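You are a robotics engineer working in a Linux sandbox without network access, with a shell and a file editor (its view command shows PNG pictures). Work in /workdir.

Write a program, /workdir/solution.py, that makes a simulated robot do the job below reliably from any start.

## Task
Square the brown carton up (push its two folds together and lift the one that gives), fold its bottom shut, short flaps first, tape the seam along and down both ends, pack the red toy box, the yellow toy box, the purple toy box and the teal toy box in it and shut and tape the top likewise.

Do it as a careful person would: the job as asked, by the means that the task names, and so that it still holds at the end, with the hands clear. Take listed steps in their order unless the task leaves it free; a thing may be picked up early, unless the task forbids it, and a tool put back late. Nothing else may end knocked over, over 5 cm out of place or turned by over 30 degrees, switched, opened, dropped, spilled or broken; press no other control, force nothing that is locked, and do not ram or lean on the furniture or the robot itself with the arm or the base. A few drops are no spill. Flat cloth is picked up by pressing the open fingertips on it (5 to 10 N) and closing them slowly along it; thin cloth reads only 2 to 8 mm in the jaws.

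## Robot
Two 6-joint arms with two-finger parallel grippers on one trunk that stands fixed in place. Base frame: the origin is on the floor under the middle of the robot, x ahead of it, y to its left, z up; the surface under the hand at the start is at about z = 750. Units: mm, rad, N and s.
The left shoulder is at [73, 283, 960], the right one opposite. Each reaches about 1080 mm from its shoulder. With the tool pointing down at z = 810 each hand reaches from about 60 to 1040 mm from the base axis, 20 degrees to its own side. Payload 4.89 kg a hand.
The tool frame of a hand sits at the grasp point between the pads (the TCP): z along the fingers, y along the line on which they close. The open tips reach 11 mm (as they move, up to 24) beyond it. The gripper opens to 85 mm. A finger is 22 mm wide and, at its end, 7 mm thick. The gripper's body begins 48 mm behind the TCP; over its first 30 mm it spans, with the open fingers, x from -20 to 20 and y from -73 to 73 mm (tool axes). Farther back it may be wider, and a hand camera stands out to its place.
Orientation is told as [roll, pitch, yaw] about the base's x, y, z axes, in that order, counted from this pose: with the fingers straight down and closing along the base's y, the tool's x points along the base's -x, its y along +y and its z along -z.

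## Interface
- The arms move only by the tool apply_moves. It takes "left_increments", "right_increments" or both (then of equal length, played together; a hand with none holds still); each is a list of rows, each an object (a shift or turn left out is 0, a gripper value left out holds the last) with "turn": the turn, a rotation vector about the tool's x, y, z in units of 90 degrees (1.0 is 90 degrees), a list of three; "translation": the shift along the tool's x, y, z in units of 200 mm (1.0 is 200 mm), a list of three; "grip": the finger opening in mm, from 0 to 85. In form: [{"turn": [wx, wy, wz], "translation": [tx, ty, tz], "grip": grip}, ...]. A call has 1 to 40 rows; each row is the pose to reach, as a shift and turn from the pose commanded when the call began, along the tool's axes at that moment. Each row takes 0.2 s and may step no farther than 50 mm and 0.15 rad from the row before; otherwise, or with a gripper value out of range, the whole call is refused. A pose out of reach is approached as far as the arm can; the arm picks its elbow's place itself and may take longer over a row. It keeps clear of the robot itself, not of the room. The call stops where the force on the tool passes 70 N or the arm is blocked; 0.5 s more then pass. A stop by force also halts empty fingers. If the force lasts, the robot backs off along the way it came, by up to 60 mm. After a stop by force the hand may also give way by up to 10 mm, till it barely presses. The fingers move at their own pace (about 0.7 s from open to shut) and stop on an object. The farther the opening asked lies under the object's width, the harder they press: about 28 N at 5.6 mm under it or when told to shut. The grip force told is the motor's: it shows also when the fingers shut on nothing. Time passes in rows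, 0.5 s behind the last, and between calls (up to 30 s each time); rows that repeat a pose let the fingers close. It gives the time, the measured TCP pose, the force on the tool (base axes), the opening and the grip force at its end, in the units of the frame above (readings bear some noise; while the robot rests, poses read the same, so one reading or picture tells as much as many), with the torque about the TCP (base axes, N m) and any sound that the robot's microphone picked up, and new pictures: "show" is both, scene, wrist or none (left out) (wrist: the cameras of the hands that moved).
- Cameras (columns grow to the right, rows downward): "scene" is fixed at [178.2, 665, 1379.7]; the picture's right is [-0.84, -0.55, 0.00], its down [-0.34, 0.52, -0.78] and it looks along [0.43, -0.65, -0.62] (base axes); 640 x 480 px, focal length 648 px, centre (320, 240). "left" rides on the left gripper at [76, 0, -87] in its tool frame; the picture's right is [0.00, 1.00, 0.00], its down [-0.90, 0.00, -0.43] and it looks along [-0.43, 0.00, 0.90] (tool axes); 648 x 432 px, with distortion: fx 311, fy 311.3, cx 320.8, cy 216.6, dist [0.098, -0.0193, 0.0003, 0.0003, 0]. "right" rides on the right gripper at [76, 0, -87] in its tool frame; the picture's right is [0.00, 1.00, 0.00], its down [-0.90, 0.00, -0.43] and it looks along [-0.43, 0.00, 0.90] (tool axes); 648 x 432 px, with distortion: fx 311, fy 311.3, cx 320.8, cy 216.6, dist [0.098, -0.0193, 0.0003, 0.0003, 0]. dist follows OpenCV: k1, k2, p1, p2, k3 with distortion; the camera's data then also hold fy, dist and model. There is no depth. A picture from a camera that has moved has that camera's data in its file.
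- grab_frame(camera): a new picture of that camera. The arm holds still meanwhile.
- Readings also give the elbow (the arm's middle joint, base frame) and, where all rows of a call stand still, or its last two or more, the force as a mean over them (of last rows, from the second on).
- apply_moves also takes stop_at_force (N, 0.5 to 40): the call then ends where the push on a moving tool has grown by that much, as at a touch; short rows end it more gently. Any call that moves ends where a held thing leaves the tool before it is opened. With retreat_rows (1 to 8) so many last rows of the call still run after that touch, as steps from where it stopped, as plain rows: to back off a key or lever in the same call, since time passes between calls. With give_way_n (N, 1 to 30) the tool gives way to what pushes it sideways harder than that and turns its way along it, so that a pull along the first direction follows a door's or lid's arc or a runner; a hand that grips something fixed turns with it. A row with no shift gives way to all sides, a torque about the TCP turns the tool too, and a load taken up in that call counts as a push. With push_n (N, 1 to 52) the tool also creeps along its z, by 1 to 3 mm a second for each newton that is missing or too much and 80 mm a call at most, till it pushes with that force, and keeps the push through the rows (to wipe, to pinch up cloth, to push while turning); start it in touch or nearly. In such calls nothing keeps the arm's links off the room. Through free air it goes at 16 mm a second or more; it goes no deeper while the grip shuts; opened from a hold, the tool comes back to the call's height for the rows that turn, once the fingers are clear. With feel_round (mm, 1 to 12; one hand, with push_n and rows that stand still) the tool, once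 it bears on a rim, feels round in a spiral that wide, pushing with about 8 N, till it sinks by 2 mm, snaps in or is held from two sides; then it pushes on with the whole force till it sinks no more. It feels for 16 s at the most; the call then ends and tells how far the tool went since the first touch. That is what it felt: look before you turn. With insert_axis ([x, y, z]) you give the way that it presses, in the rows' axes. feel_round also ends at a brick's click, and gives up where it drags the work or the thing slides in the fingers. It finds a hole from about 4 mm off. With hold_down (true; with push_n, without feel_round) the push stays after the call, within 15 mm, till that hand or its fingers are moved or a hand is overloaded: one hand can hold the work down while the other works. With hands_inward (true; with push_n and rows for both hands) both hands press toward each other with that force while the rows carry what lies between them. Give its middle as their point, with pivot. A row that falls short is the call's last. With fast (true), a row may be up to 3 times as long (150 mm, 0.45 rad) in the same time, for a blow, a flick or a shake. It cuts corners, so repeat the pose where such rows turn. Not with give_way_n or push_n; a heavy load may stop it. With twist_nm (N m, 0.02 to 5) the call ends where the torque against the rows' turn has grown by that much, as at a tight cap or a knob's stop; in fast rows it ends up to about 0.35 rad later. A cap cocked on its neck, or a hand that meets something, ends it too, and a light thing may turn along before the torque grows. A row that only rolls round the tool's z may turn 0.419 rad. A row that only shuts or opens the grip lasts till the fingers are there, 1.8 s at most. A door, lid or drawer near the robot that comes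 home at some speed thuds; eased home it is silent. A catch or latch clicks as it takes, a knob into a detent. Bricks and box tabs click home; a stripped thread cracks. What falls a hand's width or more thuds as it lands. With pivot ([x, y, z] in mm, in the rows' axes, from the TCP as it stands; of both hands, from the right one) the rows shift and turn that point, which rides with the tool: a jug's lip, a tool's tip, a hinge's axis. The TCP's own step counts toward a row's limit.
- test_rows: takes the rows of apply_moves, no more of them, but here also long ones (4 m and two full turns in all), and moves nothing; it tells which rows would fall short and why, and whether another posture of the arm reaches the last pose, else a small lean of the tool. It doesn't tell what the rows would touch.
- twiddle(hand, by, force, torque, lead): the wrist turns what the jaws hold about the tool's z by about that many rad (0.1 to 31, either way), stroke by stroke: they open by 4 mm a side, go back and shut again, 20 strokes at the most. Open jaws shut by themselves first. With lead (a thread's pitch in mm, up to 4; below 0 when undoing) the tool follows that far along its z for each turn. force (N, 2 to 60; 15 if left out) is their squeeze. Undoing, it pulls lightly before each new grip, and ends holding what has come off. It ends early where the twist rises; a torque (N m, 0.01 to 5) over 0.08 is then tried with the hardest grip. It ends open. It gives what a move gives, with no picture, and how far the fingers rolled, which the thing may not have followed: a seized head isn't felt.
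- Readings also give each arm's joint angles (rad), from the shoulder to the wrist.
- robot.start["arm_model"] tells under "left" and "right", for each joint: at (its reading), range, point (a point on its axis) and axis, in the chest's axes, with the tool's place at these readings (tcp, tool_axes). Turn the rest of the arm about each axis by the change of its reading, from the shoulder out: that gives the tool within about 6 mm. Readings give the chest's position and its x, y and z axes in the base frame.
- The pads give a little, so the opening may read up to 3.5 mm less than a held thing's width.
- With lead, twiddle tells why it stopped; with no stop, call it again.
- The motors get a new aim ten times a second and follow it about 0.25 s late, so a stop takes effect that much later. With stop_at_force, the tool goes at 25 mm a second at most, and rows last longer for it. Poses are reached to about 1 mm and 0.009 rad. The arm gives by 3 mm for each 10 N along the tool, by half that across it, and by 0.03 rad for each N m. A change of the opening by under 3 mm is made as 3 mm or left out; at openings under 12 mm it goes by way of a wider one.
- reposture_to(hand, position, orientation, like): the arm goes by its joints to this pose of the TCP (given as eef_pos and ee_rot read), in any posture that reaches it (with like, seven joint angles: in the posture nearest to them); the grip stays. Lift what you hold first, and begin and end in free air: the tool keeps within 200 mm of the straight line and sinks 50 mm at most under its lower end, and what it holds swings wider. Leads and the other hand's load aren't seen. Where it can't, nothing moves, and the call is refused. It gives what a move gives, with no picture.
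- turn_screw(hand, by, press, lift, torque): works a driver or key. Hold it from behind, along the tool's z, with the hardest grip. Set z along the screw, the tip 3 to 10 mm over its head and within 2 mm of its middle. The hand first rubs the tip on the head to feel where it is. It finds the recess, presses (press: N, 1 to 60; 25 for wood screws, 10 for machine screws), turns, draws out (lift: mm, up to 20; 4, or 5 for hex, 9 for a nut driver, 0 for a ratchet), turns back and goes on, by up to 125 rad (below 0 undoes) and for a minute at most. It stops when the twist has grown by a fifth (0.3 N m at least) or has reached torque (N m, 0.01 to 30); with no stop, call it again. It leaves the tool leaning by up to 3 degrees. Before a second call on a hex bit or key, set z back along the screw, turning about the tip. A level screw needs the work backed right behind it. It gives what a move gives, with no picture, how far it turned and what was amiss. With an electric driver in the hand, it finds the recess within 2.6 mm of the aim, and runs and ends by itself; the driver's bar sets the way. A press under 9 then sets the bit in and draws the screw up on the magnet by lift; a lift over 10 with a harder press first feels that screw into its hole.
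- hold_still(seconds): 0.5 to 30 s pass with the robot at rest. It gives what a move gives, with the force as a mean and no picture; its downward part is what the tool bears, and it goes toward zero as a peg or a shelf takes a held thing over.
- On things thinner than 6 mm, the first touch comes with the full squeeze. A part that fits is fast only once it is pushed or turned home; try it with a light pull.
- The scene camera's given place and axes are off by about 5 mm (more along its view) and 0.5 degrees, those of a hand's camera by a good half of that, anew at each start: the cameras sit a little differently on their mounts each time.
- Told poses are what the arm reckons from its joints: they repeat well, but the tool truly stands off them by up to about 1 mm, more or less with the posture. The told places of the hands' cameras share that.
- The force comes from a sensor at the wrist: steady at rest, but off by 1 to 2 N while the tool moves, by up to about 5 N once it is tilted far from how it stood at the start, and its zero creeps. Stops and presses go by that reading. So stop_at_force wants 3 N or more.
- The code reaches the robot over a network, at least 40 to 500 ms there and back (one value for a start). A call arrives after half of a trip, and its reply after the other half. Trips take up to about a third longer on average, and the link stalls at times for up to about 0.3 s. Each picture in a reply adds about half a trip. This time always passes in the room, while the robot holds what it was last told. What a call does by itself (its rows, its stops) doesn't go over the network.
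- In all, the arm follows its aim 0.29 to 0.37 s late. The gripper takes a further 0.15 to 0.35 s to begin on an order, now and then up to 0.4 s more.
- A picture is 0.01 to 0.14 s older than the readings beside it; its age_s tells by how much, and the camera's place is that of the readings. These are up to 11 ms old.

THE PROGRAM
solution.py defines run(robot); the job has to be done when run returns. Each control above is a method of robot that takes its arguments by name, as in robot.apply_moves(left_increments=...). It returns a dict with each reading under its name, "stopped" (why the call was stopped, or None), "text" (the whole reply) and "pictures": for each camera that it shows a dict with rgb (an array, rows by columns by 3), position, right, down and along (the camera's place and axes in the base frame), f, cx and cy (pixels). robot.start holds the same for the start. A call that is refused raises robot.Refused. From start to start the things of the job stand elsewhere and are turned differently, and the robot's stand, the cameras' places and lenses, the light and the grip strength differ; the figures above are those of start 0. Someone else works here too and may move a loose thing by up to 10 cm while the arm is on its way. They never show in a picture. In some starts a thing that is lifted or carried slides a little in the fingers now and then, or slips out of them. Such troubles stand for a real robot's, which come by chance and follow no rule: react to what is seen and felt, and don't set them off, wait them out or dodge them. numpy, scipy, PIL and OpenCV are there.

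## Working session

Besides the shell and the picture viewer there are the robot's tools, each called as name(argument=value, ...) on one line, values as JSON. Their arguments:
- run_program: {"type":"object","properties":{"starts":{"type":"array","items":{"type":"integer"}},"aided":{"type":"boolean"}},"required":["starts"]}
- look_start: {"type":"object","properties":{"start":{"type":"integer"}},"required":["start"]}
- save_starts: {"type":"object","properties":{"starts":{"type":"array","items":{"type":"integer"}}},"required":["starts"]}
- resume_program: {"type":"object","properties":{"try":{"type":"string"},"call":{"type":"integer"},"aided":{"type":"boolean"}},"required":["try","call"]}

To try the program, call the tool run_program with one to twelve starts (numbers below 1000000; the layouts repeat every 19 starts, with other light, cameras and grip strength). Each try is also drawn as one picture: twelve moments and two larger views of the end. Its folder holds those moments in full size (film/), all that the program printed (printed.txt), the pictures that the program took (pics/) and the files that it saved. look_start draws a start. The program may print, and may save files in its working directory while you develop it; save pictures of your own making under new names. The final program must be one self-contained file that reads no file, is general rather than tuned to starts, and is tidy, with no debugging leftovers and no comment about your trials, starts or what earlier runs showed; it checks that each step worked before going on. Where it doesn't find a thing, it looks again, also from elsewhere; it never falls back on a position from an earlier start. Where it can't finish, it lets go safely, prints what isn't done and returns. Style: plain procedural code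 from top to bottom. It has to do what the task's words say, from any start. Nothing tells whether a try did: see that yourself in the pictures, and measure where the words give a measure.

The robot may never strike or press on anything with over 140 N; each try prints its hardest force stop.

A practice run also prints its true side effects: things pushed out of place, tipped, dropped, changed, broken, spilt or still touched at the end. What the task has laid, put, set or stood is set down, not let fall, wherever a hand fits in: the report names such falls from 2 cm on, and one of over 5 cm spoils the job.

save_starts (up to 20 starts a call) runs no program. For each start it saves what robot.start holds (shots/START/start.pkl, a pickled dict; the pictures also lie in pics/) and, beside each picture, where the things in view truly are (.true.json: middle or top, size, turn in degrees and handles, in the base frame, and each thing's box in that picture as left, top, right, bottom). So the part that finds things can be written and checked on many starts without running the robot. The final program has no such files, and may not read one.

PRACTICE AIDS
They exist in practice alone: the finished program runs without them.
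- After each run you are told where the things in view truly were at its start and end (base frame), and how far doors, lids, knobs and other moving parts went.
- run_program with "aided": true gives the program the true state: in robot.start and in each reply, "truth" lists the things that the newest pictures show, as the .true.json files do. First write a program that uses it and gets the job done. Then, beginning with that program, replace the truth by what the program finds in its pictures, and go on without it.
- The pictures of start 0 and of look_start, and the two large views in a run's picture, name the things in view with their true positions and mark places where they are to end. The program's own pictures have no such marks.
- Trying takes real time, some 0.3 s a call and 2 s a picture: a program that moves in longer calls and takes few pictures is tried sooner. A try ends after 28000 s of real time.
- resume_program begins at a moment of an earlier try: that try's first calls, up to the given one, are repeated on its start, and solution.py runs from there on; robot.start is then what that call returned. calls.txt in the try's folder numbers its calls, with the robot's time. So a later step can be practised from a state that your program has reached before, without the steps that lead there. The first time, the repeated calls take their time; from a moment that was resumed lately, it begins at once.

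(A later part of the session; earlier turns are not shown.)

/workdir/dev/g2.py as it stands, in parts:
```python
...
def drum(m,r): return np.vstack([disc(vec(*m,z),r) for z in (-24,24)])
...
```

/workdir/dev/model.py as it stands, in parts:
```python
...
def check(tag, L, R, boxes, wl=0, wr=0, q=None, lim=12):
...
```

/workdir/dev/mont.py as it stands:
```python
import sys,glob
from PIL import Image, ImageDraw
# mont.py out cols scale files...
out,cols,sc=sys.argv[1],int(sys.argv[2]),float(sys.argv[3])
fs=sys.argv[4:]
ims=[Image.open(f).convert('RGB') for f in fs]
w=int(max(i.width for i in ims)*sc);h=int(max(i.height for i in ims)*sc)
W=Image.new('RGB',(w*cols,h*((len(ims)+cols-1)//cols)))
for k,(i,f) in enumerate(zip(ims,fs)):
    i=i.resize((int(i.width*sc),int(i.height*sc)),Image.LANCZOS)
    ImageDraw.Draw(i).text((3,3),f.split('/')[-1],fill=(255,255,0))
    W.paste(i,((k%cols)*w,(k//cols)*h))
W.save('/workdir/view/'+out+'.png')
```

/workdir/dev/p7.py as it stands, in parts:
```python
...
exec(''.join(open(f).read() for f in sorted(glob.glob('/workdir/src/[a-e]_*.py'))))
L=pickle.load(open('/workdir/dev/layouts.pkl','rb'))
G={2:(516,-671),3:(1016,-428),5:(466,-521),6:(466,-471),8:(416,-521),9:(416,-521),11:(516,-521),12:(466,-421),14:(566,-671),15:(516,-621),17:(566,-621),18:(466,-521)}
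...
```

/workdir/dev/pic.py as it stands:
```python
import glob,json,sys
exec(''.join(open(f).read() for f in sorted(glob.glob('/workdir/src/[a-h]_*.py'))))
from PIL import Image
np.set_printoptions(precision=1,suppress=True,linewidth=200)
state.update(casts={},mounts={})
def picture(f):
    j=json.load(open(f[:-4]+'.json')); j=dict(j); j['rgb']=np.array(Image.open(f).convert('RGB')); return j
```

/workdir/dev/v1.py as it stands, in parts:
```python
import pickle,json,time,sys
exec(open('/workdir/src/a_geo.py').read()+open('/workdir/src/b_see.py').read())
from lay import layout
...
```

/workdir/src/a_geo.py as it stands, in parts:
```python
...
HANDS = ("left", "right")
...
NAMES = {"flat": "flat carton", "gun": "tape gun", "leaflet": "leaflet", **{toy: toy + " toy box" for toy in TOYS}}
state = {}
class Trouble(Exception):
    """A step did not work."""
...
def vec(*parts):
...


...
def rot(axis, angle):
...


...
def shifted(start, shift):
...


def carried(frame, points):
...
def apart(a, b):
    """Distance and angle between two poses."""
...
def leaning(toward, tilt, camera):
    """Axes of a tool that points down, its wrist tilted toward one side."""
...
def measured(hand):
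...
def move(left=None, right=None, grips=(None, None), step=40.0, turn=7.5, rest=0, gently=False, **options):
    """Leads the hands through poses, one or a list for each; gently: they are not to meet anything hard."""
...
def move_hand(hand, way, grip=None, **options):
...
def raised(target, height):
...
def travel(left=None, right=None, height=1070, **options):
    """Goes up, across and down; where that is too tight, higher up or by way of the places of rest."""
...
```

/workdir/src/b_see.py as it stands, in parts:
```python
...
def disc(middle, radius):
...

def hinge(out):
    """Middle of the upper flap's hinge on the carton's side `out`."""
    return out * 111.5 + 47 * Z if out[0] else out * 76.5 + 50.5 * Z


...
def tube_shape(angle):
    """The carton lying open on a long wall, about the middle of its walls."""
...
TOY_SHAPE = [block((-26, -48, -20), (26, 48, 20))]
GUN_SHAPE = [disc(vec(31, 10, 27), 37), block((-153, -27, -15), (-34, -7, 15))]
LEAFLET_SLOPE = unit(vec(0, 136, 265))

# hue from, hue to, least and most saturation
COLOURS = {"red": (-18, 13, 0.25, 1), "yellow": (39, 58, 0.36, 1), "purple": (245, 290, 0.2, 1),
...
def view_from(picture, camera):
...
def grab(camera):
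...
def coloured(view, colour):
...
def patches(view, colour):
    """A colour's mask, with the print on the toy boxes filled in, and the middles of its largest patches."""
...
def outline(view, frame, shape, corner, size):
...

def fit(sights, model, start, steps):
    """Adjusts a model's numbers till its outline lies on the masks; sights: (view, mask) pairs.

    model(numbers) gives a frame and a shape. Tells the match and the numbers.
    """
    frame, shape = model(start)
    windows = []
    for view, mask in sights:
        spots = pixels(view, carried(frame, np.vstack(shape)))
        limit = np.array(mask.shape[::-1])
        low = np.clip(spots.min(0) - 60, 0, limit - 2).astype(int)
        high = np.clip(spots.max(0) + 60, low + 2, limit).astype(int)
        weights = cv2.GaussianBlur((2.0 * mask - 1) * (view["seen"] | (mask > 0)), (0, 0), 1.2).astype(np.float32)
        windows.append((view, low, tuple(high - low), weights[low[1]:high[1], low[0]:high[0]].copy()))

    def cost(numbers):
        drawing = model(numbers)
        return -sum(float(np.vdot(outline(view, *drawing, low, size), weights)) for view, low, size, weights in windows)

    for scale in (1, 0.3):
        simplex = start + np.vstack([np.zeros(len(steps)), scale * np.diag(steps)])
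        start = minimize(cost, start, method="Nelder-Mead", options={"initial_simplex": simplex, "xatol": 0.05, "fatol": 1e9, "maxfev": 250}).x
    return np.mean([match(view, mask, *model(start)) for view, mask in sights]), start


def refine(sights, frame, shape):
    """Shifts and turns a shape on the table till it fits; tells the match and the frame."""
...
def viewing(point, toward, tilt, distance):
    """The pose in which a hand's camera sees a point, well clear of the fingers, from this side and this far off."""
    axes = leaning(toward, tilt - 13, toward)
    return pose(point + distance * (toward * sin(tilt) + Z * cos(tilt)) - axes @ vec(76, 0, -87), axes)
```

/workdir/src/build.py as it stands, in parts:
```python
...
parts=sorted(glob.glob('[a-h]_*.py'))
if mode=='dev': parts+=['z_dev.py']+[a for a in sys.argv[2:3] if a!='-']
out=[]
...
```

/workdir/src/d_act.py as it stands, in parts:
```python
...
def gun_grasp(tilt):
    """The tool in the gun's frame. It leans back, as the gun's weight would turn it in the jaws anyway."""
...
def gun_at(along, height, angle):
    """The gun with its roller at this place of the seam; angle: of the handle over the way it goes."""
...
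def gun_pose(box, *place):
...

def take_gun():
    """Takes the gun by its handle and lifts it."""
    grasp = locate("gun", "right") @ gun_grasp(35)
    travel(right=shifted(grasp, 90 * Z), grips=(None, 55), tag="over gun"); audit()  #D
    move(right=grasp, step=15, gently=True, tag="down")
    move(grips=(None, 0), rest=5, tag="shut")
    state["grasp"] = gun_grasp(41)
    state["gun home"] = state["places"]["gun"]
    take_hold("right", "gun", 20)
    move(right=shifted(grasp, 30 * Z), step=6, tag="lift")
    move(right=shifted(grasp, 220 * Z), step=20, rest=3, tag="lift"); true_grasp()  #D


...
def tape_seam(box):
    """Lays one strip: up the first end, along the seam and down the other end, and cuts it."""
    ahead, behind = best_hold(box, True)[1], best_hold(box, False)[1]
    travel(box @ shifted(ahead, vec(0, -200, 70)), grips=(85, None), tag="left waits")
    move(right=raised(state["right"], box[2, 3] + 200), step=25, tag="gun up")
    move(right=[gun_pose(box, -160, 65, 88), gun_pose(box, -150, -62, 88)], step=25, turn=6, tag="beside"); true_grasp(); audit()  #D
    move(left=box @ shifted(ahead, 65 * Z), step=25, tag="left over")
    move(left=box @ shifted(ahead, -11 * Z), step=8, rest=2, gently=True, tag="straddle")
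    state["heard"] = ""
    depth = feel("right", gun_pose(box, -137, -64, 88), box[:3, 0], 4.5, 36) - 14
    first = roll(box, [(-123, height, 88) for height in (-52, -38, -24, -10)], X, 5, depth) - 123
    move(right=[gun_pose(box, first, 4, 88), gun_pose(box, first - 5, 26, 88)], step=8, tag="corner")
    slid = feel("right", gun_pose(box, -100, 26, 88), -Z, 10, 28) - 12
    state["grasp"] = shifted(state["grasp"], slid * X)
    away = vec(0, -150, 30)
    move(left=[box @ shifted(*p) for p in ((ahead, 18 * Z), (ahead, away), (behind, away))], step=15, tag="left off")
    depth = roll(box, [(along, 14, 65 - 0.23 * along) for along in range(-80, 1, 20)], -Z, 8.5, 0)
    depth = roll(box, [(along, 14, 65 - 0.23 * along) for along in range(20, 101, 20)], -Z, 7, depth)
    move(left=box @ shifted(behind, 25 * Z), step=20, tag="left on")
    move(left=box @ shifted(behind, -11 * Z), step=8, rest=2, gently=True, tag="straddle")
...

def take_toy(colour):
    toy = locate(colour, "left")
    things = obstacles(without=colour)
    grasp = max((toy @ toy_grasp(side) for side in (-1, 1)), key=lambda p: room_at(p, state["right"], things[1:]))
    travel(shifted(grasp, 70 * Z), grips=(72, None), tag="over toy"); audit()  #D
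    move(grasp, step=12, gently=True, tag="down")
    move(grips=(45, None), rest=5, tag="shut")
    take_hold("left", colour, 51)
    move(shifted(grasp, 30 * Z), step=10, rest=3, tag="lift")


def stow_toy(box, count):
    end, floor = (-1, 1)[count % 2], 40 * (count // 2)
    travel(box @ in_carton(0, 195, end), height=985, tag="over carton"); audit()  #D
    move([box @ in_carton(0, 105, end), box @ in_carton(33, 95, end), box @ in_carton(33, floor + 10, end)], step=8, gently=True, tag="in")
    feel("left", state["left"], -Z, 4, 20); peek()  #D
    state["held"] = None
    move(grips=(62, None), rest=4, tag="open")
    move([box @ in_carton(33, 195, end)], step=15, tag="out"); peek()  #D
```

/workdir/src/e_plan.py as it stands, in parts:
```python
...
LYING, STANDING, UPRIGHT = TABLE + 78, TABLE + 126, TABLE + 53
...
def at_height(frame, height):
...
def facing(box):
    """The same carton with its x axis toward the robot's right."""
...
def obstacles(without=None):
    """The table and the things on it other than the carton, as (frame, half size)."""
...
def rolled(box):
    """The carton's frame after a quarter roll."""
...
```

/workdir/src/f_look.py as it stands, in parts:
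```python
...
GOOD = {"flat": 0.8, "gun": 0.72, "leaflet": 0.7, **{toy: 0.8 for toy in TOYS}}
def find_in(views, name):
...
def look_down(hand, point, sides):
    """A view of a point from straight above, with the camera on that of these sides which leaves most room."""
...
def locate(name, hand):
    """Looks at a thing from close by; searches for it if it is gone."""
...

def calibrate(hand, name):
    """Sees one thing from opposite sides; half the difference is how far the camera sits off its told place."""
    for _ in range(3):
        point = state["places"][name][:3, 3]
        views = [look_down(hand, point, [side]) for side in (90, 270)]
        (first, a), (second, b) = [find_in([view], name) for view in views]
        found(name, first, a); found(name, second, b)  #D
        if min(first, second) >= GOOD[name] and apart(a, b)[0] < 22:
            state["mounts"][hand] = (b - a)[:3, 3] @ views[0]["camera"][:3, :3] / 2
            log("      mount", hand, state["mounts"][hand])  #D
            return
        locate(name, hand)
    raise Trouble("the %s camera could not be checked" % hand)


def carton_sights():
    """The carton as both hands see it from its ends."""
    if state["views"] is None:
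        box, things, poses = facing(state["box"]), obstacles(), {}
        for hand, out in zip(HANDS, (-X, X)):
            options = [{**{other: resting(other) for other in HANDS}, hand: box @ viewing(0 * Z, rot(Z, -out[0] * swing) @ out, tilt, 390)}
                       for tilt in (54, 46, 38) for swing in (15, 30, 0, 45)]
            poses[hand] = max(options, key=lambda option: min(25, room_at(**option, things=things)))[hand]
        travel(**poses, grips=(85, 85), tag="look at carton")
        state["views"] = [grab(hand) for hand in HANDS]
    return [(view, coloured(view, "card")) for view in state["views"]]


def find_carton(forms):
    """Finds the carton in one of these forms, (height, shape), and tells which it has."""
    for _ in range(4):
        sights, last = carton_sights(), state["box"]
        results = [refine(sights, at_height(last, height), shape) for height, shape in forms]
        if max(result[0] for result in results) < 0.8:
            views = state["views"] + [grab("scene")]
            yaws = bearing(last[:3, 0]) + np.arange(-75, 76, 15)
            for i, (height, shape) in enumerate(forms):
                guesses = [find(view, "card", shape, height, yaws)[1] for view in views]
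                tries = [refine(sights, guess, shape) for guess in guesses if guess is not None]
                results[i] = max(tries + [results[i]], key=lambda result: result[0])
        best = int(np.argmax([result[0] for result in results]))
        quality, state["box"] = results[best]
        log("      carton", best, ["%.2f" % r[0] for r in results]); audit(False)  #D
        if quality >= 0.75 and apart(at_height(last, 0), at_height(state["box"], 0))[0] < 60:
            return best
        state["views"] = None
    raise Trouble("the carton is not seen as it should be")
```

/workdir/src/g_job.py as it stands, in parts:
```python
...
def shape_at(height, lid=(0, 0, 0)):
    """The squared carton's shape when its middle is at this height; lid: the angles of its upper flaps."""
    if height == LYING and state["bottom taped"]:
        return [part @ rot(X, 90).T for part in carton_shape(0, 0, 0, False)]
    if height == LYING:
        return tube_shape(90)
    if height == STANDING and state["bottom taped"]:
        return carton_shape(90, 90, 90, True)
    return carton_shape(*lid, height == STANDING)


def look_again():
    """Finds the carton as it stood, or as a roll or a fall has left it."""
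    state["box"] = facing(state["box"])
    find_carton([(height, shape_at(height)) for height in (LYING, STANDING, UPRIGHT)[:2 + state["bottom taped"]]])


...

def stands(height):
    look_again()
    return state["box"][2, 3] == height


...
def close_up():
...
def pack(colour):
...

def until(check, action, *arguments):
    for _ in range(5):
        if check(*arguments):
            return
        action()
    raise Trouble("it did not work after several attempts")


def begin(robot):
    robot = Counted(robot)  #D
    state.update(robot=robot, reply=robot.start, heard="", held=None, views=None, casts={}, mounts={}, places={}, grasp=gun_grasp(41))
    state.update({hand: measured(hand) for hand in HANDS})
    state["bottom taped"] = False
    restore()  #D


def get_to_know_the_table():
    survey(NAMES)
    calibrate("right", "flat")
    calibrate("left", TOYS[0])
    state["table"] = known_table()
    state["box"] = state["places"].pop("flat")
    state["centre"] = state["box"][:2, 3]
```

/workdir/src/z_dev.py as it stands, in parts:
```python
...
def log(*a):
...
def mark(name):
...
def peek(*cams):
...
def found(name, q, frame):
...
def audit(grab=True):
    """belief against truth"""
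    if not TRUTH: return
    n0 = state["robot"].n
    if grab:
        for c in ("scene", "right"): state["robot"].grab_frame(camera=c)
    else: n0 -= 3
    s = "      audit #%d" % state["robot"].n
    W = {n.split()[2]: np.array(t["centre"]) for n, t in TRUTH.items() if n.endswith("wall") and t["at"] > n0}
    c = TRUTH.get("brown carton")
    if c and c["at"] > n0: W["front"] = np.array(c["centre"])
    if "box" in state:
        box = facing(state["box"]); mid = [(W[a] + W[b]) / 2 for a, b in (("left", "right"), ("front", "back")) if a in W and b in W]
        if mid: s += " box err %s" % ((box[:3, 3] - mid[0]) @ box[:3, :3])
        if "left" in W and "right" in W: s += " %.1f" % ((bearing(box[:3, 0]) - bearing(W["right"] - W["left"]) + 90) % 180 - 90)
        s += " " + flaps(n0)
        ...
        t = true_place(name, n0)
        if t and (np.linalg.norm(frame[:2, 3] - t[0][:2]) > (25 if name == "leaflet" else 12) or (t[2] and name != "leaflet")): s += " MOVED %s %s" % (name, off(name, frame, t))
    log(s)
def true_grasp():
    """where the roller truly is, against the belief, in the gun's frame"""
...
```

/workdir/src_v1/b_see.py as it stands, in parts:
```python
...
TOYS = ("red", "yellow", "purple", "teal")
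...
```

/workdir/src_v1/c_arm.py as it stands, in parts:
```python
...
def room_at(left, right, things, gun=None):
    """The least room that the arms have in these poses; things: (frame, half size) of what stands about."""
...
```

View /workdir/view/m1.png

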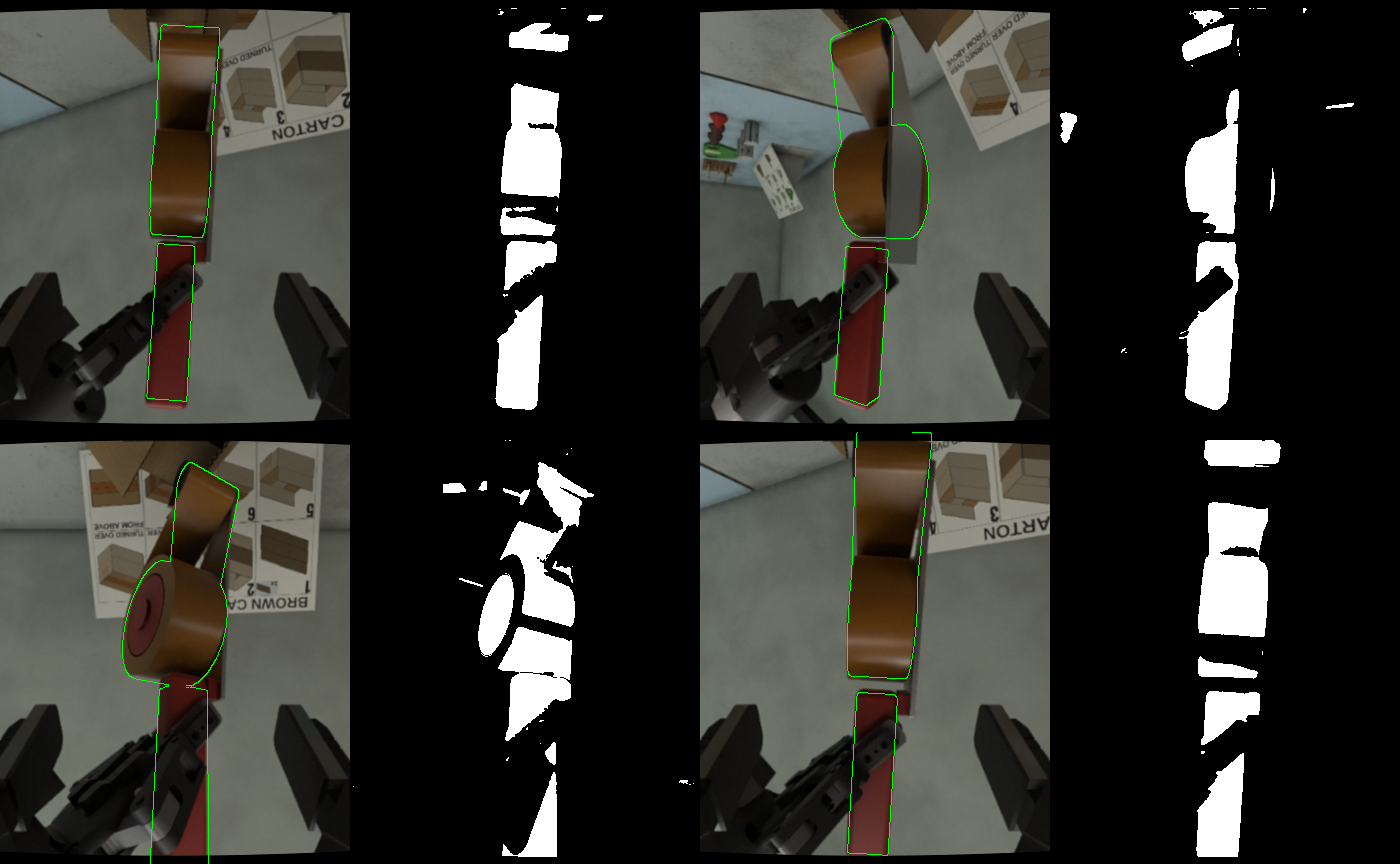

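```bash
cd /workdir/src; cat > ../dev/ed.py <<'E'
def sub(f, *pairs):
    s = open('/workdir/src/' + f).read()
    for a, b in zip(pairs[::2], pairs[1::2]):
        assert s.count(a) == 1, (f, s.count(a), a)
        s = s.replace(a, b)
    open('/workdir/src/' + f, 'w').write(s)
def redef(f, name, text):
    import re
    s = open('/workdir/src/' + f).read()
    m = re.search(r'^def %s\(.*?(?=^\S|\Z)' % name, s, re.S | re.M)
    m = re.search(r'^def %s\(.*?\n\n\n' % name, s + '\n\n', re.S | re.M)
    assert m, name
    s = s[:m.start()] + (text.strip('\n') + '\n\n\n' if text else '') + s[m.end():]
    open('/workdir/src/' + f, 'w').write(s)
E
python3 - <<'E'
import sys; sys.path.insert(0,'/workdir/dev')
from ed import *
sub('b_see.py','leaning(toward, tilt - 13, toward)','leaning(toward, tilt - 20, toward)',
'''def hinge(out):''','''def drum(x, y, radius):
    return np.vstack([disc(vec(x, y, z), radius) for z in (-24, 24)])


def hinge(out):''',
'''LEAFLET_SLOPE =''','''TAPE_SHAPE = [drum(31, 10, 51), np.vstack([drum(139, -50, 12), drum(60, -33, 1)])]
LEAFLET_SLOPE =''',
'''def fit(sights''','''def support(sights, frame, shape):
    """The pixels of the masks that a shape covers, less the others that it covers."""
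    return sum(np.sum((outline(view, frame, shape, (0, 0), mask.shape[::-1]) > 127) * (2.0 * mask - view["seen"])) for view, mask in sights)


def fit(sights''')
redef('f_look.py','calibrate','''
def calibrate(hand, name):
    """Sees one thing from opposite sides; half the difference is how far the camera sits off its told place."""
    for _ in range(3):
        point = state["places"][name][:3, 3]
        views = [look_down(hand, point, [side]) for side in (90, 270)]
        (first, a), (second, b) = [find_in([view], name) for view in views]
        found(name, first, a); found(name, second, b)  #D
        if min(first, second) >= GOOD[name] and apart(a, b)[0] < 22:
            state["mounts"][hand] = (b - a)[:3, 3] @ views[0]["camera"][:3, :3] / 2
            log("      mount", hand, state["mounts"][hand])  #D
            return
        locate(name, hand)
    raise Trouble("the %s camera could not be checked" % hand)


def check_in_place(name, hand, colour, shape):
    """Looks once more at a thing from just over it."""
    move_hand(hand, state[hand], rest=3, tag=None)
    view, expected = grab(hand), state["places"][name]
    quality, frame = refine([(view, patches(view, colour)[0])], expected, shape)
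    found(name, quality, frame)  #D
    if quality < 0.55 or apart(frame, expected)[0] > 9 or apart(frame, expected)[1] > 6:
        raise Trouble("the %s has been moved" % NAMES[name])


def measure_grasp(box):
    """Shows the hanging gun to the left camera, as it turns and slides a little in the jaws."""
    def model(numbers):
        grasp = shifted(gun_grasp(numbers[0]), vec(numbers[1], 0, numbers[2]))
        return measured("right") @ np.linalg.inv(grasp), TAPE_SHAPE + GUN_SHAPE[1:]

    gun, things = box @ gun_at(0, 130, 88), obstacles()
    options = [viewing(carried(gun, vec(50, -20, 0)), rot(Z, swing) @ -facing(box)[:3, 0], tilt, 300)
               for swing in (0, 12, -12) for tilt in (78, 68, 58)]
    travel(max(options, key=lambda option: min(25, room_at(option, gun @ state["grasp"], things, gun))), gun @ state["grasp"],
           height=box[2, 3] + 240, grips=(85, None), step=30, turn=6, tag="show")
    view = grab("left")
    quality, numbers = fit([(view, coloured(view, "red") | coloured(view, "tape"))], model, vec(42, 0, 0), (4, 4, 3))
    state["grasp"] = np.linalg.inv(model(numbers)[0]) @ measured("right")
    log("      grasp %.2f" % quality, numbers); true_grasp()  #D
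    if quality < 0.4 or np.any(np.abs(numbers - vec(42, 0, 0)) > (10, 18, 12)):
        raise Trouble("the tape gun sits badly in the fingers")
''')
sub('f_look.py','''        best = int(np.argmax([result[0] for result in results]))
''','''        best = int(np.argmax([support(sights, frame, shape) for (_, frame), (_, shape) in zip(results, forms)]))
''','''["%.2f" % r[0] for r in results])''','''" ".join("%.2f/%.0f" % (r[0], support(sights, r[1], f[1]) / 100) for r, f in zip(results, forms)))''')
sub('d_act.py','''tag="over gun"); audit()  #D
''','''tag="over gun")
    check_in_place("gun", "right", "red", GUN_SHAPE)
''','''tag="over toy"); audit()  #D
''','''tag="over toy")
    check_in_place(colour, "left", colour, TOY_SHAPE)
''','''    travel(box @ shifted(ahead, vec(0, -200, 70)), grips=(85, None), tag="left waits")
    move(right=raised(state["right"], box[2, 3] + 200), step=25, tag="gun up")
''','''    travel(box @ shifted(ahead, vec(0, -200, 70)), tag="left waits")
''','''-Z, 4, 20); peek()''','''-Z, 6, 20); peek()''',
'''    move(right=[gun_pose(box, first, 4, 88)''','''    if "rip" not in state["heard"]:
        raise Trouble("the tape did not catch")
    move(right=[gun_pose(box, first, 4, 88)''',
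'''    move(right=shifted(grasp, 220 * Z), step=20, rest=3, tag="lift"); true_grasp()  #D''','''    move(right=shifted(grasp, 220 * Z), step=20, tag="lift")''')
sub('g_job.py','''    take_gun()
''','''    take_gun()
    measure_grasp(box)
''','''        return tube_shape(90)''','''        return tube_shape(state["angle"])''',
'''    calibrate("right", "flat")
    calibrate("left", TOYS[0])
''','''    for hand, middle in zip(HANDS, ((450, 150), (480, -100))):
        calibrate(hand, min(TOYS, key=lambda toy: np.linalg.norm(state["places"][toy][:2, 3] - middle)))
''','''    find_carton([(height, shape_at(height)) for height in (LYING, STANDING, UPRIGHT)[:2 + state["bottom taped"]]])''',
'''    find_carton([(height, shape_at(height)) for height in (state["box"][2, 3], rolled(state["box"])[2, 3])[:rolled_too + 1]])''',
'def look_again():','def look_again(rolled_too=False):',
'''def stands(height):
    look_again()''','''def stands(height):
    look_again(state["box"][2, 3] != height)''')
sub('z_dev.py','for c in ("scene", "right"): state','for c in ("scene", "left", "right"): state','> (25 if name == "leaflet" else 12)','> 22')
redef('g_job.py','until','''
def until(check, action, *arguments):
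    for _ in range(5):
        if check(*arguments):
            return
        action()
    raise Trouble("it did not work after several attempts")


def again(action, *arguments):
    try:
        action(*arguments)
    except Trouble as t:
        log("TROUBLE", t)
        if "moved" not in str(t): raise
        action(*arguments)
''')
sub('g_job.py','    take_gun()\n','    again(take_gun)\n','    take_toy(colour)\n','    again(take_toy, colour)\n')
E
cat > t1.py <<'E'
def run(robot):
  try:
    begin(robot)
    get_to_know_the_table(); mark("surveyed")
    until(is_square, square_up); mark("square")
    state["box"] = at_height(state["box"], LYING)
    until(stands, roll_over, STANDING); mark("standing")
    close_up(); state["bottom taped"] = True; mark("taped")
    until(stands, roll_over, UPRIGHT); mark("upright")
    for c in TOYS:
        pack(c); look_again(); mark("packed " + c)
    close_up(); mark("done")
  except Trouble as t:
    log("TROUBLE", t); peek("scene", "left", "right")
E
python3 build.py dev t1.py; cat > ../dev/sum.sh <<'E'
#!/bin/bash
# summary of the last n runs
for d in $(ls -d /workdir/runs/*/ | tail -${1:-1}); do echo "## $(basename $d): $(grep '====' $d/log.txt | tail -1)"; grep -h "${2:-TROUBLE\|MOVED\|STOP}" $d/log.txt | grep -v "held thing left" | cut -c1-${3:-170} | head -${4:-6}; done
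E
chmod +x ../dev/sum.sh
```

```text
ok 1336
```

run_program(starts=[0,2,3,4], aided=true)

```text
start 0: the program ran to its end; ended at 211 s after 102 calls; force stops 0; side effects: toy carton left bottom is still touched; toy carton right bottom is still touched; picture: runs/062_start0/film.png
truly, at the start (base frame, mm): brown carton middle [521.0, -210.0, 752.0], turned -95.0 degrees; red toy box middle [406.0, 64.0, 770.0], turned 171.0 degrees; brown carton inside top [477.0, -206.0, 828.0], turned -95.0 degrees; yellow toy box middle [465.0, 261.0, 770.0], turned -133.0 degrees; purple toy box middle [653.0, 79.0, 770.0], turned 80.0 degrees; teal toy box middle [538.0, 65.0, 770.0], turned 9.0 degrees; brown carton back top flap middle [596.0, -368.0, 761.0], turned to 0.0 degrees (shut 90.0, open 0.0); brown carton front top flap middle [610.0, -218.0, 752.0], turned to 0.0 degrees (shut 90.0, open 0.0); brown carton left top flap middle [609.0, -183.0, 758.0], turned to 0.0 degrees (shut 90.0, open 0.0); brown carton back wall middle [507.0, -359.0, 761.0], turned to 178.0 degrees (shut 90.0, open 0.0); brown carton left wall middle [525.0, -175.0, 758.0], turned to 2.0 degrees (shut 90.0, open 0.0); brown carton back bottom flap middle [419.0, -351.0, 761.0], turned to 0.0 degrees (shut 90.0, open 0.0); brown carton front bottom flap middle [433.0, -202.0, 752.0], turned to 0.0 degrees (shut 90.0, open 0.0); brown carton left bottom flap middle [440.0, -167.0, 758.0], turned to 0.0 degrees (shut 90.0, open 0.0); leaflet middle [856.0, -169.0, 883.0], turned -85.0 degrees; red tape gun middle [516.0, -571.0, 779.0], turned 10.0 degrees
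truly, at the end (base frame, mm): brown carton middle [530.0, -270.0, 876.0], turned -30.0 degrees; red toy box middle [406.0, 64.0, 770.0], turned 171.0 degrees; brown carton inside top [568.0, -204.0, 921.0], turned -30.0 degrees; yellow toy box middle [465.0, 261.0, 770.0], turned -133.0 degrees; purple toy box middle [653.0, 79.0, 770.0], turned 80.0 degrees; teal toy box middle [538.0, 65.0, 770.0], turned 9.0 degrees; brown carton front bottom flap middle [530.0, -270.0, 965.0], turned to 0.3 degrees (shut 90.0, open 0.0); brown carton left bottom flap middle [506.0, -169.0, 923.0], turned to 90.9 degrees (shut 90.0, open 0.0); brown carton right bottom flap middle [635.0, -241.0, 922.0], turned to 91.1 degrees (shut 90.0, open 0.0); brown carton back bottom flap middle [610.0, -139.0, 965.0], turned to 0.0 degrees (shut 90.0, open 0.0); brown carton back wall middle [610.0, -139.0, 876.0], turned to 91.8 degrees (shut 90.0, open 0.0); brown carton left wall middle [473.0, -149.0, 876.0], turned to 88.2 degrees (shut 90.0, open 0.0); brown carton right wall middle [667.0, -260.0, 876.0], turned to 88.2 degrees (shut 90.0, open 0.0); brown carton front top flap middle [530.0, -270.0, 788.0], turned to 0.2 degrees (shut 90.0, open 0.0); brown carton back top flap middle [610.0, -140.0, 788.0], turned to 1.2 degrees (shut 90.0, open 0.0); brown carton right top flap middle [667.0, -260.0, 792.0], turned to -0.0 degrees (shut 90.0, open 0.0)
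truly, parts that move: brown carton back top flap turns from 90 (shut) to 0 (open) degrees: 0 at the start, 0 to 1.2 on the way, 1.2 at the end; brown carton front top flap turns from 90 (shut) to 0 (open) degrees: 0 at the start, 0 to 0.3 on the way, 0.2 at the end; brown carton left top flap turns from 90 (shut) to 0 (open) degrees: 0 at the start, 0 to 0 on the way, 0 at the end; brown carton back wall turns from 90 (shut) to 0 (open) degrees: 178 at the start, 45 to 178 on the way, 91.8 at the end; brown carton left wall turns from 90 (shut) to 0 (open) degrees: 2 at the start, 2 to 135 on the way, 88.2 at the end; brown carton back bottom flap turns from 90 (shut) to 0 (open) degrees: 0 at the start, 0 to 0 on the way, 0 at the end; brown carton front bottom flap turns from 90 (shut) to 0 (open) degrees: 0 at the start, 0 to 0.3 on the way, 0.3 at the end; brown carton left bottom flap turns from 90 (shut) to 0 (open) degrees: 0 at the start, 0 to 90.9 on the way, 90.9 at the end

start 2: the program ran to its end; ended at 64 s after 37 calls; force stops 0; side effects: none; picture: runs/062_start2/film.png
truly, at the start (base frame, mm): brown carton middle [465.0, -271.0, 752.0], turned -82.0 degrees; red toy box middle [378.0, -39.0, 770.0], turned -92.0 degrees; brown carton inside top [421.0, -277.0, 828.0], turned -82.0 degrees; yellow toy box middle [462.0, 96.0, 770.0], turned 48.0 degrees; purple toy box middle [540.0, -29.0, 770.0], turned 79.0 degrees; teal toy box middle [649.0, 79.0, 770.0], turned 26.0 degrees; brown carton back wall middle [486.0, -420.0, 761.0], turned to 178.0 degrees (shut 90.0, open 0.0); brown carton right wall middle [491.0, -455.0, 754.0], turned to 2.0 degrees (shut 90.0, open 0.0); brown carton back top flap middle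 [574.0, -407.0, 761.0], turned to 0.0 degrees (shut 90.0, open 0.0); brown carton back bottom flap middle [398.0, -432.0, 761.0], turned to 0.0 degrees (shut 90.0, open 0.0); brown carton right top flap middle [575.0, -443.0, 754.0], turned to -0.0 degrees (shut 90.0, open 0.0); brown carton right bottom flap middle [406.0, -466.0, 754.0], turned to -0.0 degrees (shut 90.0, open 0.0); brown carton front top flap middle [553.0, -259.0, 752.0], turned to 0.0 degrees (shut 90.0, open 0.0); brown carton left wall middle [460.0, -236.0, 758.0], turned to 2.0 degrees (shut 90.0, open 0.0); brown carton front bottom flap middle [377.0, -284.0, 752.0], turned to 0.0 degrees (shut 90.0, open 0.0); brown carton left top flap middle [544.0, -225.0, 758.0], turned to 0.0 degrees (shut 90.0, open 0.0)
truly, at the end (base frame, mm): brown carton middle [465.0, -271.0, 752.0], turned -82.0 degrees; red toy box middle [378.0, -39.0, 770.0], turned -92.0 degrees; brown carton inside top [421.0, -277.0, 828.0], turned -82.0 degrees; yellow toy box middle [462.0, 96.0, 770.0], turned 48.0 degrees; purple toy box middle [540.0, -29.0, 770.0], turned 79.0 degrees; teal toy box middle [649.0, 79.0, 770.0], turned 26.0 degrees; brown carton left top flap middle [544.0, -225.0, 758.0], turned to 0.0 degrees (shut 90.0, open 0.0); brown carton front top flap middle [553.0, -259.0, 752.0], turned to 0.0 degrees (shut 90.0, open 0.0); brown carton left wall middle [460.0, -236.0, 758.0], turned to 2.0 degrees (shut 90.0, open 0.0); leaflet middle [811.0, -278.0, 883.0], turned -88.0 degrees; brown carton left bottom flap middle [376.0, -248.0, 758.0], turned to 0.0 degrees (shut 90.0, open 0.0)
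truly, parts that move: brown carton back wall turns from 90 (shut) to 0 (open) degrees: 178 at the start, 178 to 178 on the way, 178 at the end; brown carton right wall turns from 90 (shut) to 0 (open) degrees: 2 at the start, 2 to 2 on the way, 2 at the end; brown carton back top flap turns from 90 (shut) to 0 (open) degrees: 0 at the start, 0 to 0 on the way, 0 at the end; brown carton back bottom flap turns from 90 (shut) to 0 (open) degrees: 0 at the start, 0 to 0 on the way, 0 at the end; brown carton right top flap turns from 90 (shut) to 0 (open) degrees: -0 at the start, -0 to -0 on the way, -0 at the end; brown carton right bottom flap turns from 90 (shut) to 0 (open) degrees: -0 at the start, -0 to -0 on the way, -0 at the end; brown carton front top flap turns from 90 (shut) to 0 (open) degrees: 0 at the start, 0 to 0 on the way, 0 at the end; brown carton left wall turns from 90 (shut) to 0 (open) degrees: 2 at the start, 2 to 2 on the way, 2 at the end

start 3: the program ran to its end; ended at 188 s after 91 calls; force stops 0; side effects: none; picture: runs/062_start3/film.png
truly, at the start (base frame, mm): brown carton middle [775.0, -152.0, 752.0], turned -75.0 degrees; red toy box middle [541.0, 104.0, 770.0], turned -135.0 degrees; brown carton inside top [732.0, -164.0, 828.0], turned -75.0 degrees; yellow toy box middle [677.0, 7.0, 770.0], turned -73.0 degrees; purple toy box middle [452.0, 15.0, 770.0], turned -52.0 degrees; teal toy box middle [504.0, 224.0, 770.0], turned -70.0 degrees; leaflet middle [926.0, 88.0, 883.0], turned -56.0 degrees; brown carton left bottom flap middle [684.0, -141.0, 758.0], turned to 0.0 degrees (shut 90.0, open 0.0); brown carton front bottom flap middle [689.0, -176.0, 752.0], turned to 0.0 degrees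 (shut 90.0, open 0.0); brown carton left wall middle [765.0, -118.0, 758.0], turned to 2.0 degrees (shut 90.0, open 0.0); brown carton back bottom flap middle [729.0, -320.0, 761.0], turned to 0.0 degrees (shut 90.0, open 0.0); brown carton left top flap middle [847.0, -96.0, 758.0], turned to 0.0 degrees (shut 90.0, open 0.0); brown carton right bottom flap middle [742.0, -353.0, 754.0], turned to -0.0 degrees (shut 90.0, open 0.0); brown carton back wall middle [814.0, -297.0, 761.0], turned to 178.0 degrees (shut 90.0, open 0.0)
truly, at the end (base frame, mm): brown carton middle [613.0, -215.0, 876.0], turned -29.0 degrees; red toy box middle [541.0, 104.0, 770.0], turned -135.0 degrees; brown carton inside top [650.0, -148.0, 921.0], turned -29.0 degrees; yellow toy box middle [675.0, 9.0, 770.0], turned -76.0 degrees; purple toy box middle [452.0, 15.0, 770.0], turned -52.0 degrees; teal toy box middle [504.0, 224.0, 770.0], turned -70.0 degrees; brown carton right bottom flap middle [749.0, -204.0, 961.0], turned to -0.0 degrees (shut 90.0, open 0.0); brown carton left bottom flap middle [554.0, -94.0, 961.0], turned to -0.0 degrees (shut 90.0, open 0.0); brown carton right wall middle [749.0, -204.0, 876.0], turned to 88.7 degrees (shut 90.0, open 0.0); brown carton left wall middle [554.0, -94.0, 876.0], turned to 88.7 degrees (shut 90.0, open 0.0); brown carton right top flap middle [749.0, -204.0, 792.0], turned to -0.0 degrees (shut 90.0, open 0.0); brown carton left top flap middle [554.0, -94.0, 792.0], turned to 0.0 degrees (shut 90.0, open 0.0); brown carton front bottom flap middle [613.0, -215.0, 965.0], turned to 0.0 degrees (shut 90.0, open 0.0); brown carton back bottom flap middle [691.0, -83.0, 965.0], turned to 0.0 degrees (shut 90.0, open 0.0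); brown carton back wall middle [691.0, -83.0, 876.0], turned to 91.3 degrees (shut 90.0, open 0.0); brown carton front top flap middle [613.0, -215.0, 788.0], turned to 0.3 degrees (shut 90.0, open 0.0)
truly, parts that move: brown carton left bottom flap turns from 90 (shut) to 0 (open) degrees: 0 at the start, 0 to 0 on the way, -0 at the end; brown carton front bottom flap turns from 90 (shut) to 0 (open) degrees: 0 at the start, 0 to 0 on the way, 0 at the end; brown carton left wall turns from 90 (shut) to 0 (open) degrees: 2 at the start, 2 to 135 on the way, 88.7 at the end; brown carton back bottom flap turns from 90 (shut) to 0 (open) degrees: 0 at the start, 0 to 0 on the way, 0 at the end; brown carton left top flap turns from 90 (shut) to 0 (open) degrees: 0 at the start, 0 to 0 on the way, 0 at the end; brown carton right bottom flap turns from 90 (shut) to 0 (open) degrees: -0 at the start, -0 to -0 on the way, -0 at the end; brown carton back wall turns from 90 (shut) to 0 (open) degrees: 178 at the start, 45 to 178 on the way, 91.3 at the end; brown carton right wall turns from 90 (shut) to 0 (open) degrees: 2 at the start, 2 to 135 on the way, 88.7 at the end

start 4: the program ran to its end; ended at 49 s after 32 calls; force stops 0; side effects: none; picture: runs/062_start4/film.png
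truly, at the start (base frame, mm): red toy box middle [310.0, 65.0, 770.0], turned -115.0 degrees; brown carton inside top [339.0, -177.0, 828.0], turned -57.0 degrees; yellow toy box middle [419.0, 76.0, 770.0], turned 177.0 degrees; purple toy box middle [533.0, 90.0, 770.0], turned 84.0 degrees; teal toy box middle [342.0, 206.0, 770.0], turned 155.0 degrees; leaflet middle [739.0, -169.0, 883.0], turned -93.0 degrees; brown carton right top flap middle [548.0, -261.0, 754.0], turned to -0.0 degrees (shut 90.0, open 0.0); brown carton back top flap middle [532.0, -230.0, 761.0], turned to 0.0 degrees (shut 90.0, open 0.0); brown carton back wall middle [458.0, -278.0, 761.0], turned to 178.0 degrees (shut 90.0, open 0.0); red tape gun middle [416.0, -521.0, 779.0], turned 10.0 degrees; brown carton right bottom flap middle [406.0, -354.0, 754.0], turned to -0.0 degrees (shut 90.0, open 0.0); brown carton back bottom flap middle [383.0, -326.0, 761.0], turned to 0.0 degrees (shut 90.0, open 0.0); brown carton front top flap middle [451.0, -104.0, 752.0], turned to 0.0 degrees (shut 90.0, open 0.0)
truly, at the end (base frame, mm): brown carton middle [376.0, -152.0, 752.0], turned -57.0 degrees; red toy box middle [310.0, 65.0, 770.0], turned -115.0 degrees; brown carton inside top [339.0, -177.0, 828.0], turned -57.0 degrees; yellow toy box middle [419.0, 76.0, 770.0], turned 177.0 degrees; purple toy box middle [533.0, 90.0, 770.0], turned 84.0 degrees; teal toy box middle [342.0, 206.0, 770.0], turned 155.0 degrees; brown carton left top flap middle [429.0, -77.0, 758.0], turned to 0.0 degrees (shut 90.0, open 0.0); brown carton front top flap middle [451.0, -104.0, 752.0], turned to 0.0 degrees (shut 90.0, open 0.0); red tape gun middle [416.0, -521.0, 779.0],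 turned 10.0 degrees; brown carton left wall middle [357.0, -123.0, 758.0], turned to 2.0 degrees (shut 90.0, open 0.0); brown carton left bottom flap middle [286.0, -169.0, 758.0], turned to 0.0 degrees (shut 90.0, open 0.0); brown carton back top flap middle [532.0, -230.0, 761.0], turned to 0.0 degrees (shut 90.0, open 0.0); brown carton front bottom flap middle [302.0, -201.0, 752.0], turned to 0.0 degrees (shut 90.0, open 0.0); brown carton right bottom flap middle [406.0, -354.0, 754.0], turned to -0.0 degrees (shut 90.0, open 0.0); leaflet middle [739.0, -169.0, 883.0], turned -93.0 degrees; brown carton back bottom flap middle [383.0, -326.0, 761.0], turned to 0.0 degrees (shut 90.0, open 0.0)
truly, parts that move: brown carton right top flap turns from 90 (shut) to 0 (open) degrees: -0 at the start, -0 to -0 on the way, -0 at the end; brown carton back top flap turns from 90 (shut) to 0 (open) degrees: 0 at the start, 0 to 0 on the way, 0 at the end; brown carton back wall turns from 90 (shut) to 0 (open) degrees: 178 at the start, 178 to 178 on the way, 178 at the end; brown carton right bottom flap turns from 90 (shut) to 0 (open) degrees: -0 at the start, -0 to -0 on the way, -0 at the end; brown carton back bottom flap turns from 90 (shut) to 0 (open) degrees: 0 at the start, 0 to 0 on the way, 0 at the end; brown carton front top flap turns from 90 (shut) to 0 (open) degrees: 0 at the start, 0 to 0 on the way, 0 at the end; brown carton left top flap turns from 90 (shut) to 0 (open) degrees: 0 at the start, 0 to 0 on the way, 0 at the end; brown carton left wall turns from 90 (shut) to 0 (open) degrees: 2 at the start, 2 to 2 on the way, 2 at the end
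```

```bash
cd /workdir; dev/sum.sh 4
```

```text
## 062_start0: ==== #77 t156 cpu12 standing
TROUBLE an arm could not go its way
## 062_start2: 
TROUBLE the purple toy box is not seen clearly
## 062_start3: ==== #78 t158 cpu9 standing
TROUBLE an arm could not go its way
## 062_start4: 
TROUBLE the yellow toy box is not seen clearly
```

```bash
cd /workdir; for s in 0 3; do tail -9 runs/062_start$s/log.txt | cut -c1-260; echo; done; for s in 2 4; do grep -v '^#' runs/062_start$s/log.txt | cut -c1-100; done; grep -h "mount\|found" runs/062_start[03]/log.txt; python3 dev/mont.py m1 2 0.75 $(ls runs/062_start2/pics/*left.png | tail -3 | head -2)  $(ls runs/062_start4/pics/*left.png | tail -3 | head -2)
```

```text
#91 t192 over short | L 451,-120,1046 F-1,0,1 w0 | R 704,-263,1046 F0,1,1 w0
      audit #94 box err [ 0.8 -0.2  0. ] 0.1 bW=91 lW=88 rW=88
#95 t199 short | L 515,-157,951 F-3,1,5 w0 | R 640,-227,951 e2/0.3 F2,-1,4 w0
#96 t201 up | R 668,-243,1050 F0,1,0 w0
#97 t204 open | R 580,-251,1033 F0,-0,-1 w85
#98 t209 both | R 552,-236,935 F1,-2,4 w86
#99 t211 to far | L 494,-145,1061 F-1,1,0 w0 TXT left hand out of reach, approached as far as the arm can: row 6 (row 6: the arm would meet the other arm; short by 4.0 mm and 0.0 rad)
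TROUBLE an arm could not go its way
      peek #102 lB=90 rB=91 bW=91 lW=88 rW=88

      audit #82 box err [-2.5  0.1  0. ] -0.2 bW=89 lW=90 rW=90
#83 t176 near | L 645,-39,886 F-2,1,-1 w0 | R 692,-318,886 F0,-0,1 w0
#84 t178 squeeze | L 647,-47,886 e2/0.3 F-4,8,-1 w0 | R 690,-311,886 e3/0.3 F2,-6,1 w0
#85 t183 turn | L 534,-86,895 e2/0.3 F-8,5,-2 w0 | R 765,-221,896 e3/0.3 F7,-3,0 w0
#86 t184 set down | L 534,-87,886 e2/0.2 F-8,5,1 w0 | R 766,-220,886 e4/0.2 F8,-2,1 w0
#87 t186 loose | L 528,-83,886 F-1,1,-1 w0 | R 770,-223,886 F0,2,0 w0
#88 t188 free | L 491,-60,967 F-2,2,-1 w0 | R 806,-242,957 F0,1,0 w0 TXT right hand out of reach, approached as far as the arm can: row 6 (row 6: joint 3 at its end (1 is at the shoulder); short by 11.0 mm and 0.035 rad)
TROUBLE an arm could not go its way
      peek #91 bW=91 lW=88 rW=88

      found flat 0.98 477,-343,-82 err 1.2,2.4,0.1
      found gun 0.90 519,-666,9 
      found leaflet 1.47 806,-278,-88 
      found red 0.98 378,-34,89 err 0.3,4.8,0.9
      found yellow 0.98 461,97,48 err -1.1,0.9,-0.3
      found purple 0.97 542,-23,79 err 2.3,5.9,0.2
      found teal 0.96 649,79,27 err 0.4,-0.2,1.2
      found yellow 0.95 463,97,48 err 0.8,1.4,-0.0
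      found yellow 0.97 460,96,49 err -1.6,0.5,1.2
      mount left [-1.2  0.5  0. ]
      found purple 0.62 570,-35,78 err 29.8,-6.0,-0.7
      found purple 0.97 536,-28,79 err -4.3,1.0,-0.4
      found purple 0.68 540,-25,79 err -0.3,3.8,-0.4
      found purple 0.97 542,-23,79 err 2.3,5.9,0.4
      found purple 0.68 540,-26,79 err -0.3,3.3,0.2
      found purple 0.97 542,-23,79 err 2.4,5.7,0.5
      found purple 0.66 540,-25,79 err -0.3,3.7,-0.2
      found purple 0.96 543,-23,79 err 2.7,5.7,0.5
      found purple 0.67 540,-25,78 err -0.4,3.9,-0.5
TROUBLE the purple toy box is not seen clearly
      peek #37 lW=2
      found flat 0.97 418,-218,-57 err 1.3,-3.2,0.5
      found gun 0.93 421,-521,10 err 4.5,0.3,-0.0
      found leaflet 1.69 731,-170,-93 
      found red 0.96 293,64,64 err -16.6,-0.5,-0.8
      found yellow 0.94 404,74,-4 err -15.1,-1.5,-1.2
      found purple 0.94 535,89,84 err 1.8,-0.7,0.3
      found teal 0.97 344,206,156 err 1.9,-0.4,0.5
      found yellow 0.98 419,78,-3 err 0.1,1.5,0.4
      found yellow 0.77 425,77,1 err 6.1,1.1,4.0
      found yellow 0.74 429,78,10 err 10.0,2.0,13.1
      found yellow 0.94 404,74,-4 err -15.2,-1.5,-1.2
      found yellow 0.75 424,76,1 err 4.9,-0.1,4.4
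      found yellow 0.94 404,74,-4 err -15.2,-1.8,-1.3
      found yellow 0.75 426,76,4 err 6.7,0.2,6.6
      found yellow 0.94 404,74,-4 err -15.2,-1.7,-1.5
      found yellow 0.74 425,76,4 err 6.3,-0.0,6.7
TROUBLE the yellow toy box is not seen clearly
      peek #32 lW=2
      found flat 0.96 509,-285,-95 err -5.8,0.0,-0.1
      found gun 0.90 514,-568,10 err -2.2,2.5,0.3
      found leaflet 1.27 842,-161,-83 
      found red 0.99 394,70,172 err -12.2,5.9,0.5
      found yellow 0.98 453,268,46 err -11.6,6.7,-0.8
      found purple 0.96 645,80,80 err -7.7,1.0,-0.1
      found teal 0.95 539,64,8 err 0.5,-0.5,-0.8
      found red 0.97 405,63,171 err -1.5,-0.6,0.2
      found red 0.98 407,66,171 err 0.9,1.8,0.3
      mount left [ 1.2 -1.2 -0.1]
      found teal 0.98 538,71,9 err 0.1,5.5,0.1
      found teal 0.98 537,61,9 err -0.8,-3.6,0.2
      mount right [-0.4  4.5  0.4]
      found flat 0.97 792,-228,-75 err -2.3,-3.6,0.3
      found gun 0.71 1013,-427,54 
      found leaflet 1.34 929,85,-56 
      found red 0.98 539,103,44 err -1.7,-0.6,-0.6
      found yellow 0.97 676,4,106 err -1.4,-2.7,-0.7
      found purple 0.97 449,15,127 err -2.9,-0.1,-0.5
      found teal 0.95 503,223,109 err -0.6,-0.9,-1.2
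      found gun 0.89 1013,-426,55 
      found teal 0.97 505,228,110 err 1.3,3.7,0.1
      found teal 0.98 503,225,111 err -1.1,1.0,0.6
      mount left [-1.2  1.4  0.1]
      found purple 0.98 448,17,128 err -4.3,2.2,0.3
      found purple 0.97 455,15,128 err 3.1,0.2,0.4
      mount right [3.7 1.  0.1]
```

View /workdir/view/m1.png

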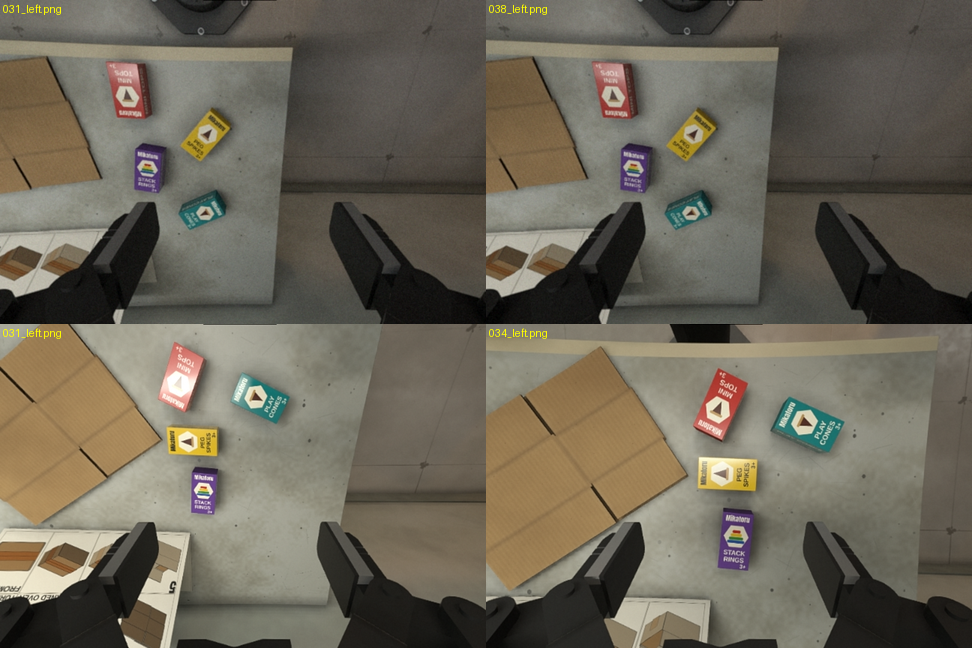

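```bash
cd /workdir/dev; ls ../runs/062_start2/pics/*right.png | tr '\n' ' '; cat > g3.py <<'E'
from pic import *
rows=[]
for run,cam,idx,col in (('062_start2','right',(2,3,4),'purple'),('062_start4','left',(2,3,4),'yellow')):
    fs=sorted(glob.glob('/workdir/runs/%s/pics/*_%s.png'%(run,cam))); state['casts']={}; view_from(picture(fs[1]),cam); row=[]
    for i in idx:
        p=picture(fs[i]); v=view_from(p,cam); img=cv2.undistort(p['rgb'],v['lens'],np.array(p['dist']))
        c=(slice(90,290),slice(220,420))
        s=np.clip(v['saturation']*2*255,0,255).astype(np.uint8)
        row.append(np.vstack([img[c],np.dstack([s]*3)[c],np.dstack([patches(v,col)[0]*255]*3)[c]]))
    rows.append(np.hstack(row))
cv2.imwrite('/workdir/view/m1.png',np.hstack(rows)[...,::-1])
E
python3 g3.py
```

```text
../runs/062_start2/pics/000_right.png ../runs/062_start2/pics/004_right.png ../runs/062_start2/pics/014_right.png ../runs/062_start2/pics/018_right.png ../runs/062_start2/pics/021_right.png ../runs/062_start2/pics/025_right.png ../runs/062_start2/pics/027_right.png ../runs/062_start2/pics/032_right.png ../runs/062_start2/pics/034_right.png ../runs/062_start2/pics/039_right.png ../runs/062_start2/pics/041_right.png ../runs/062_start2/pics/045_right.png 
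```

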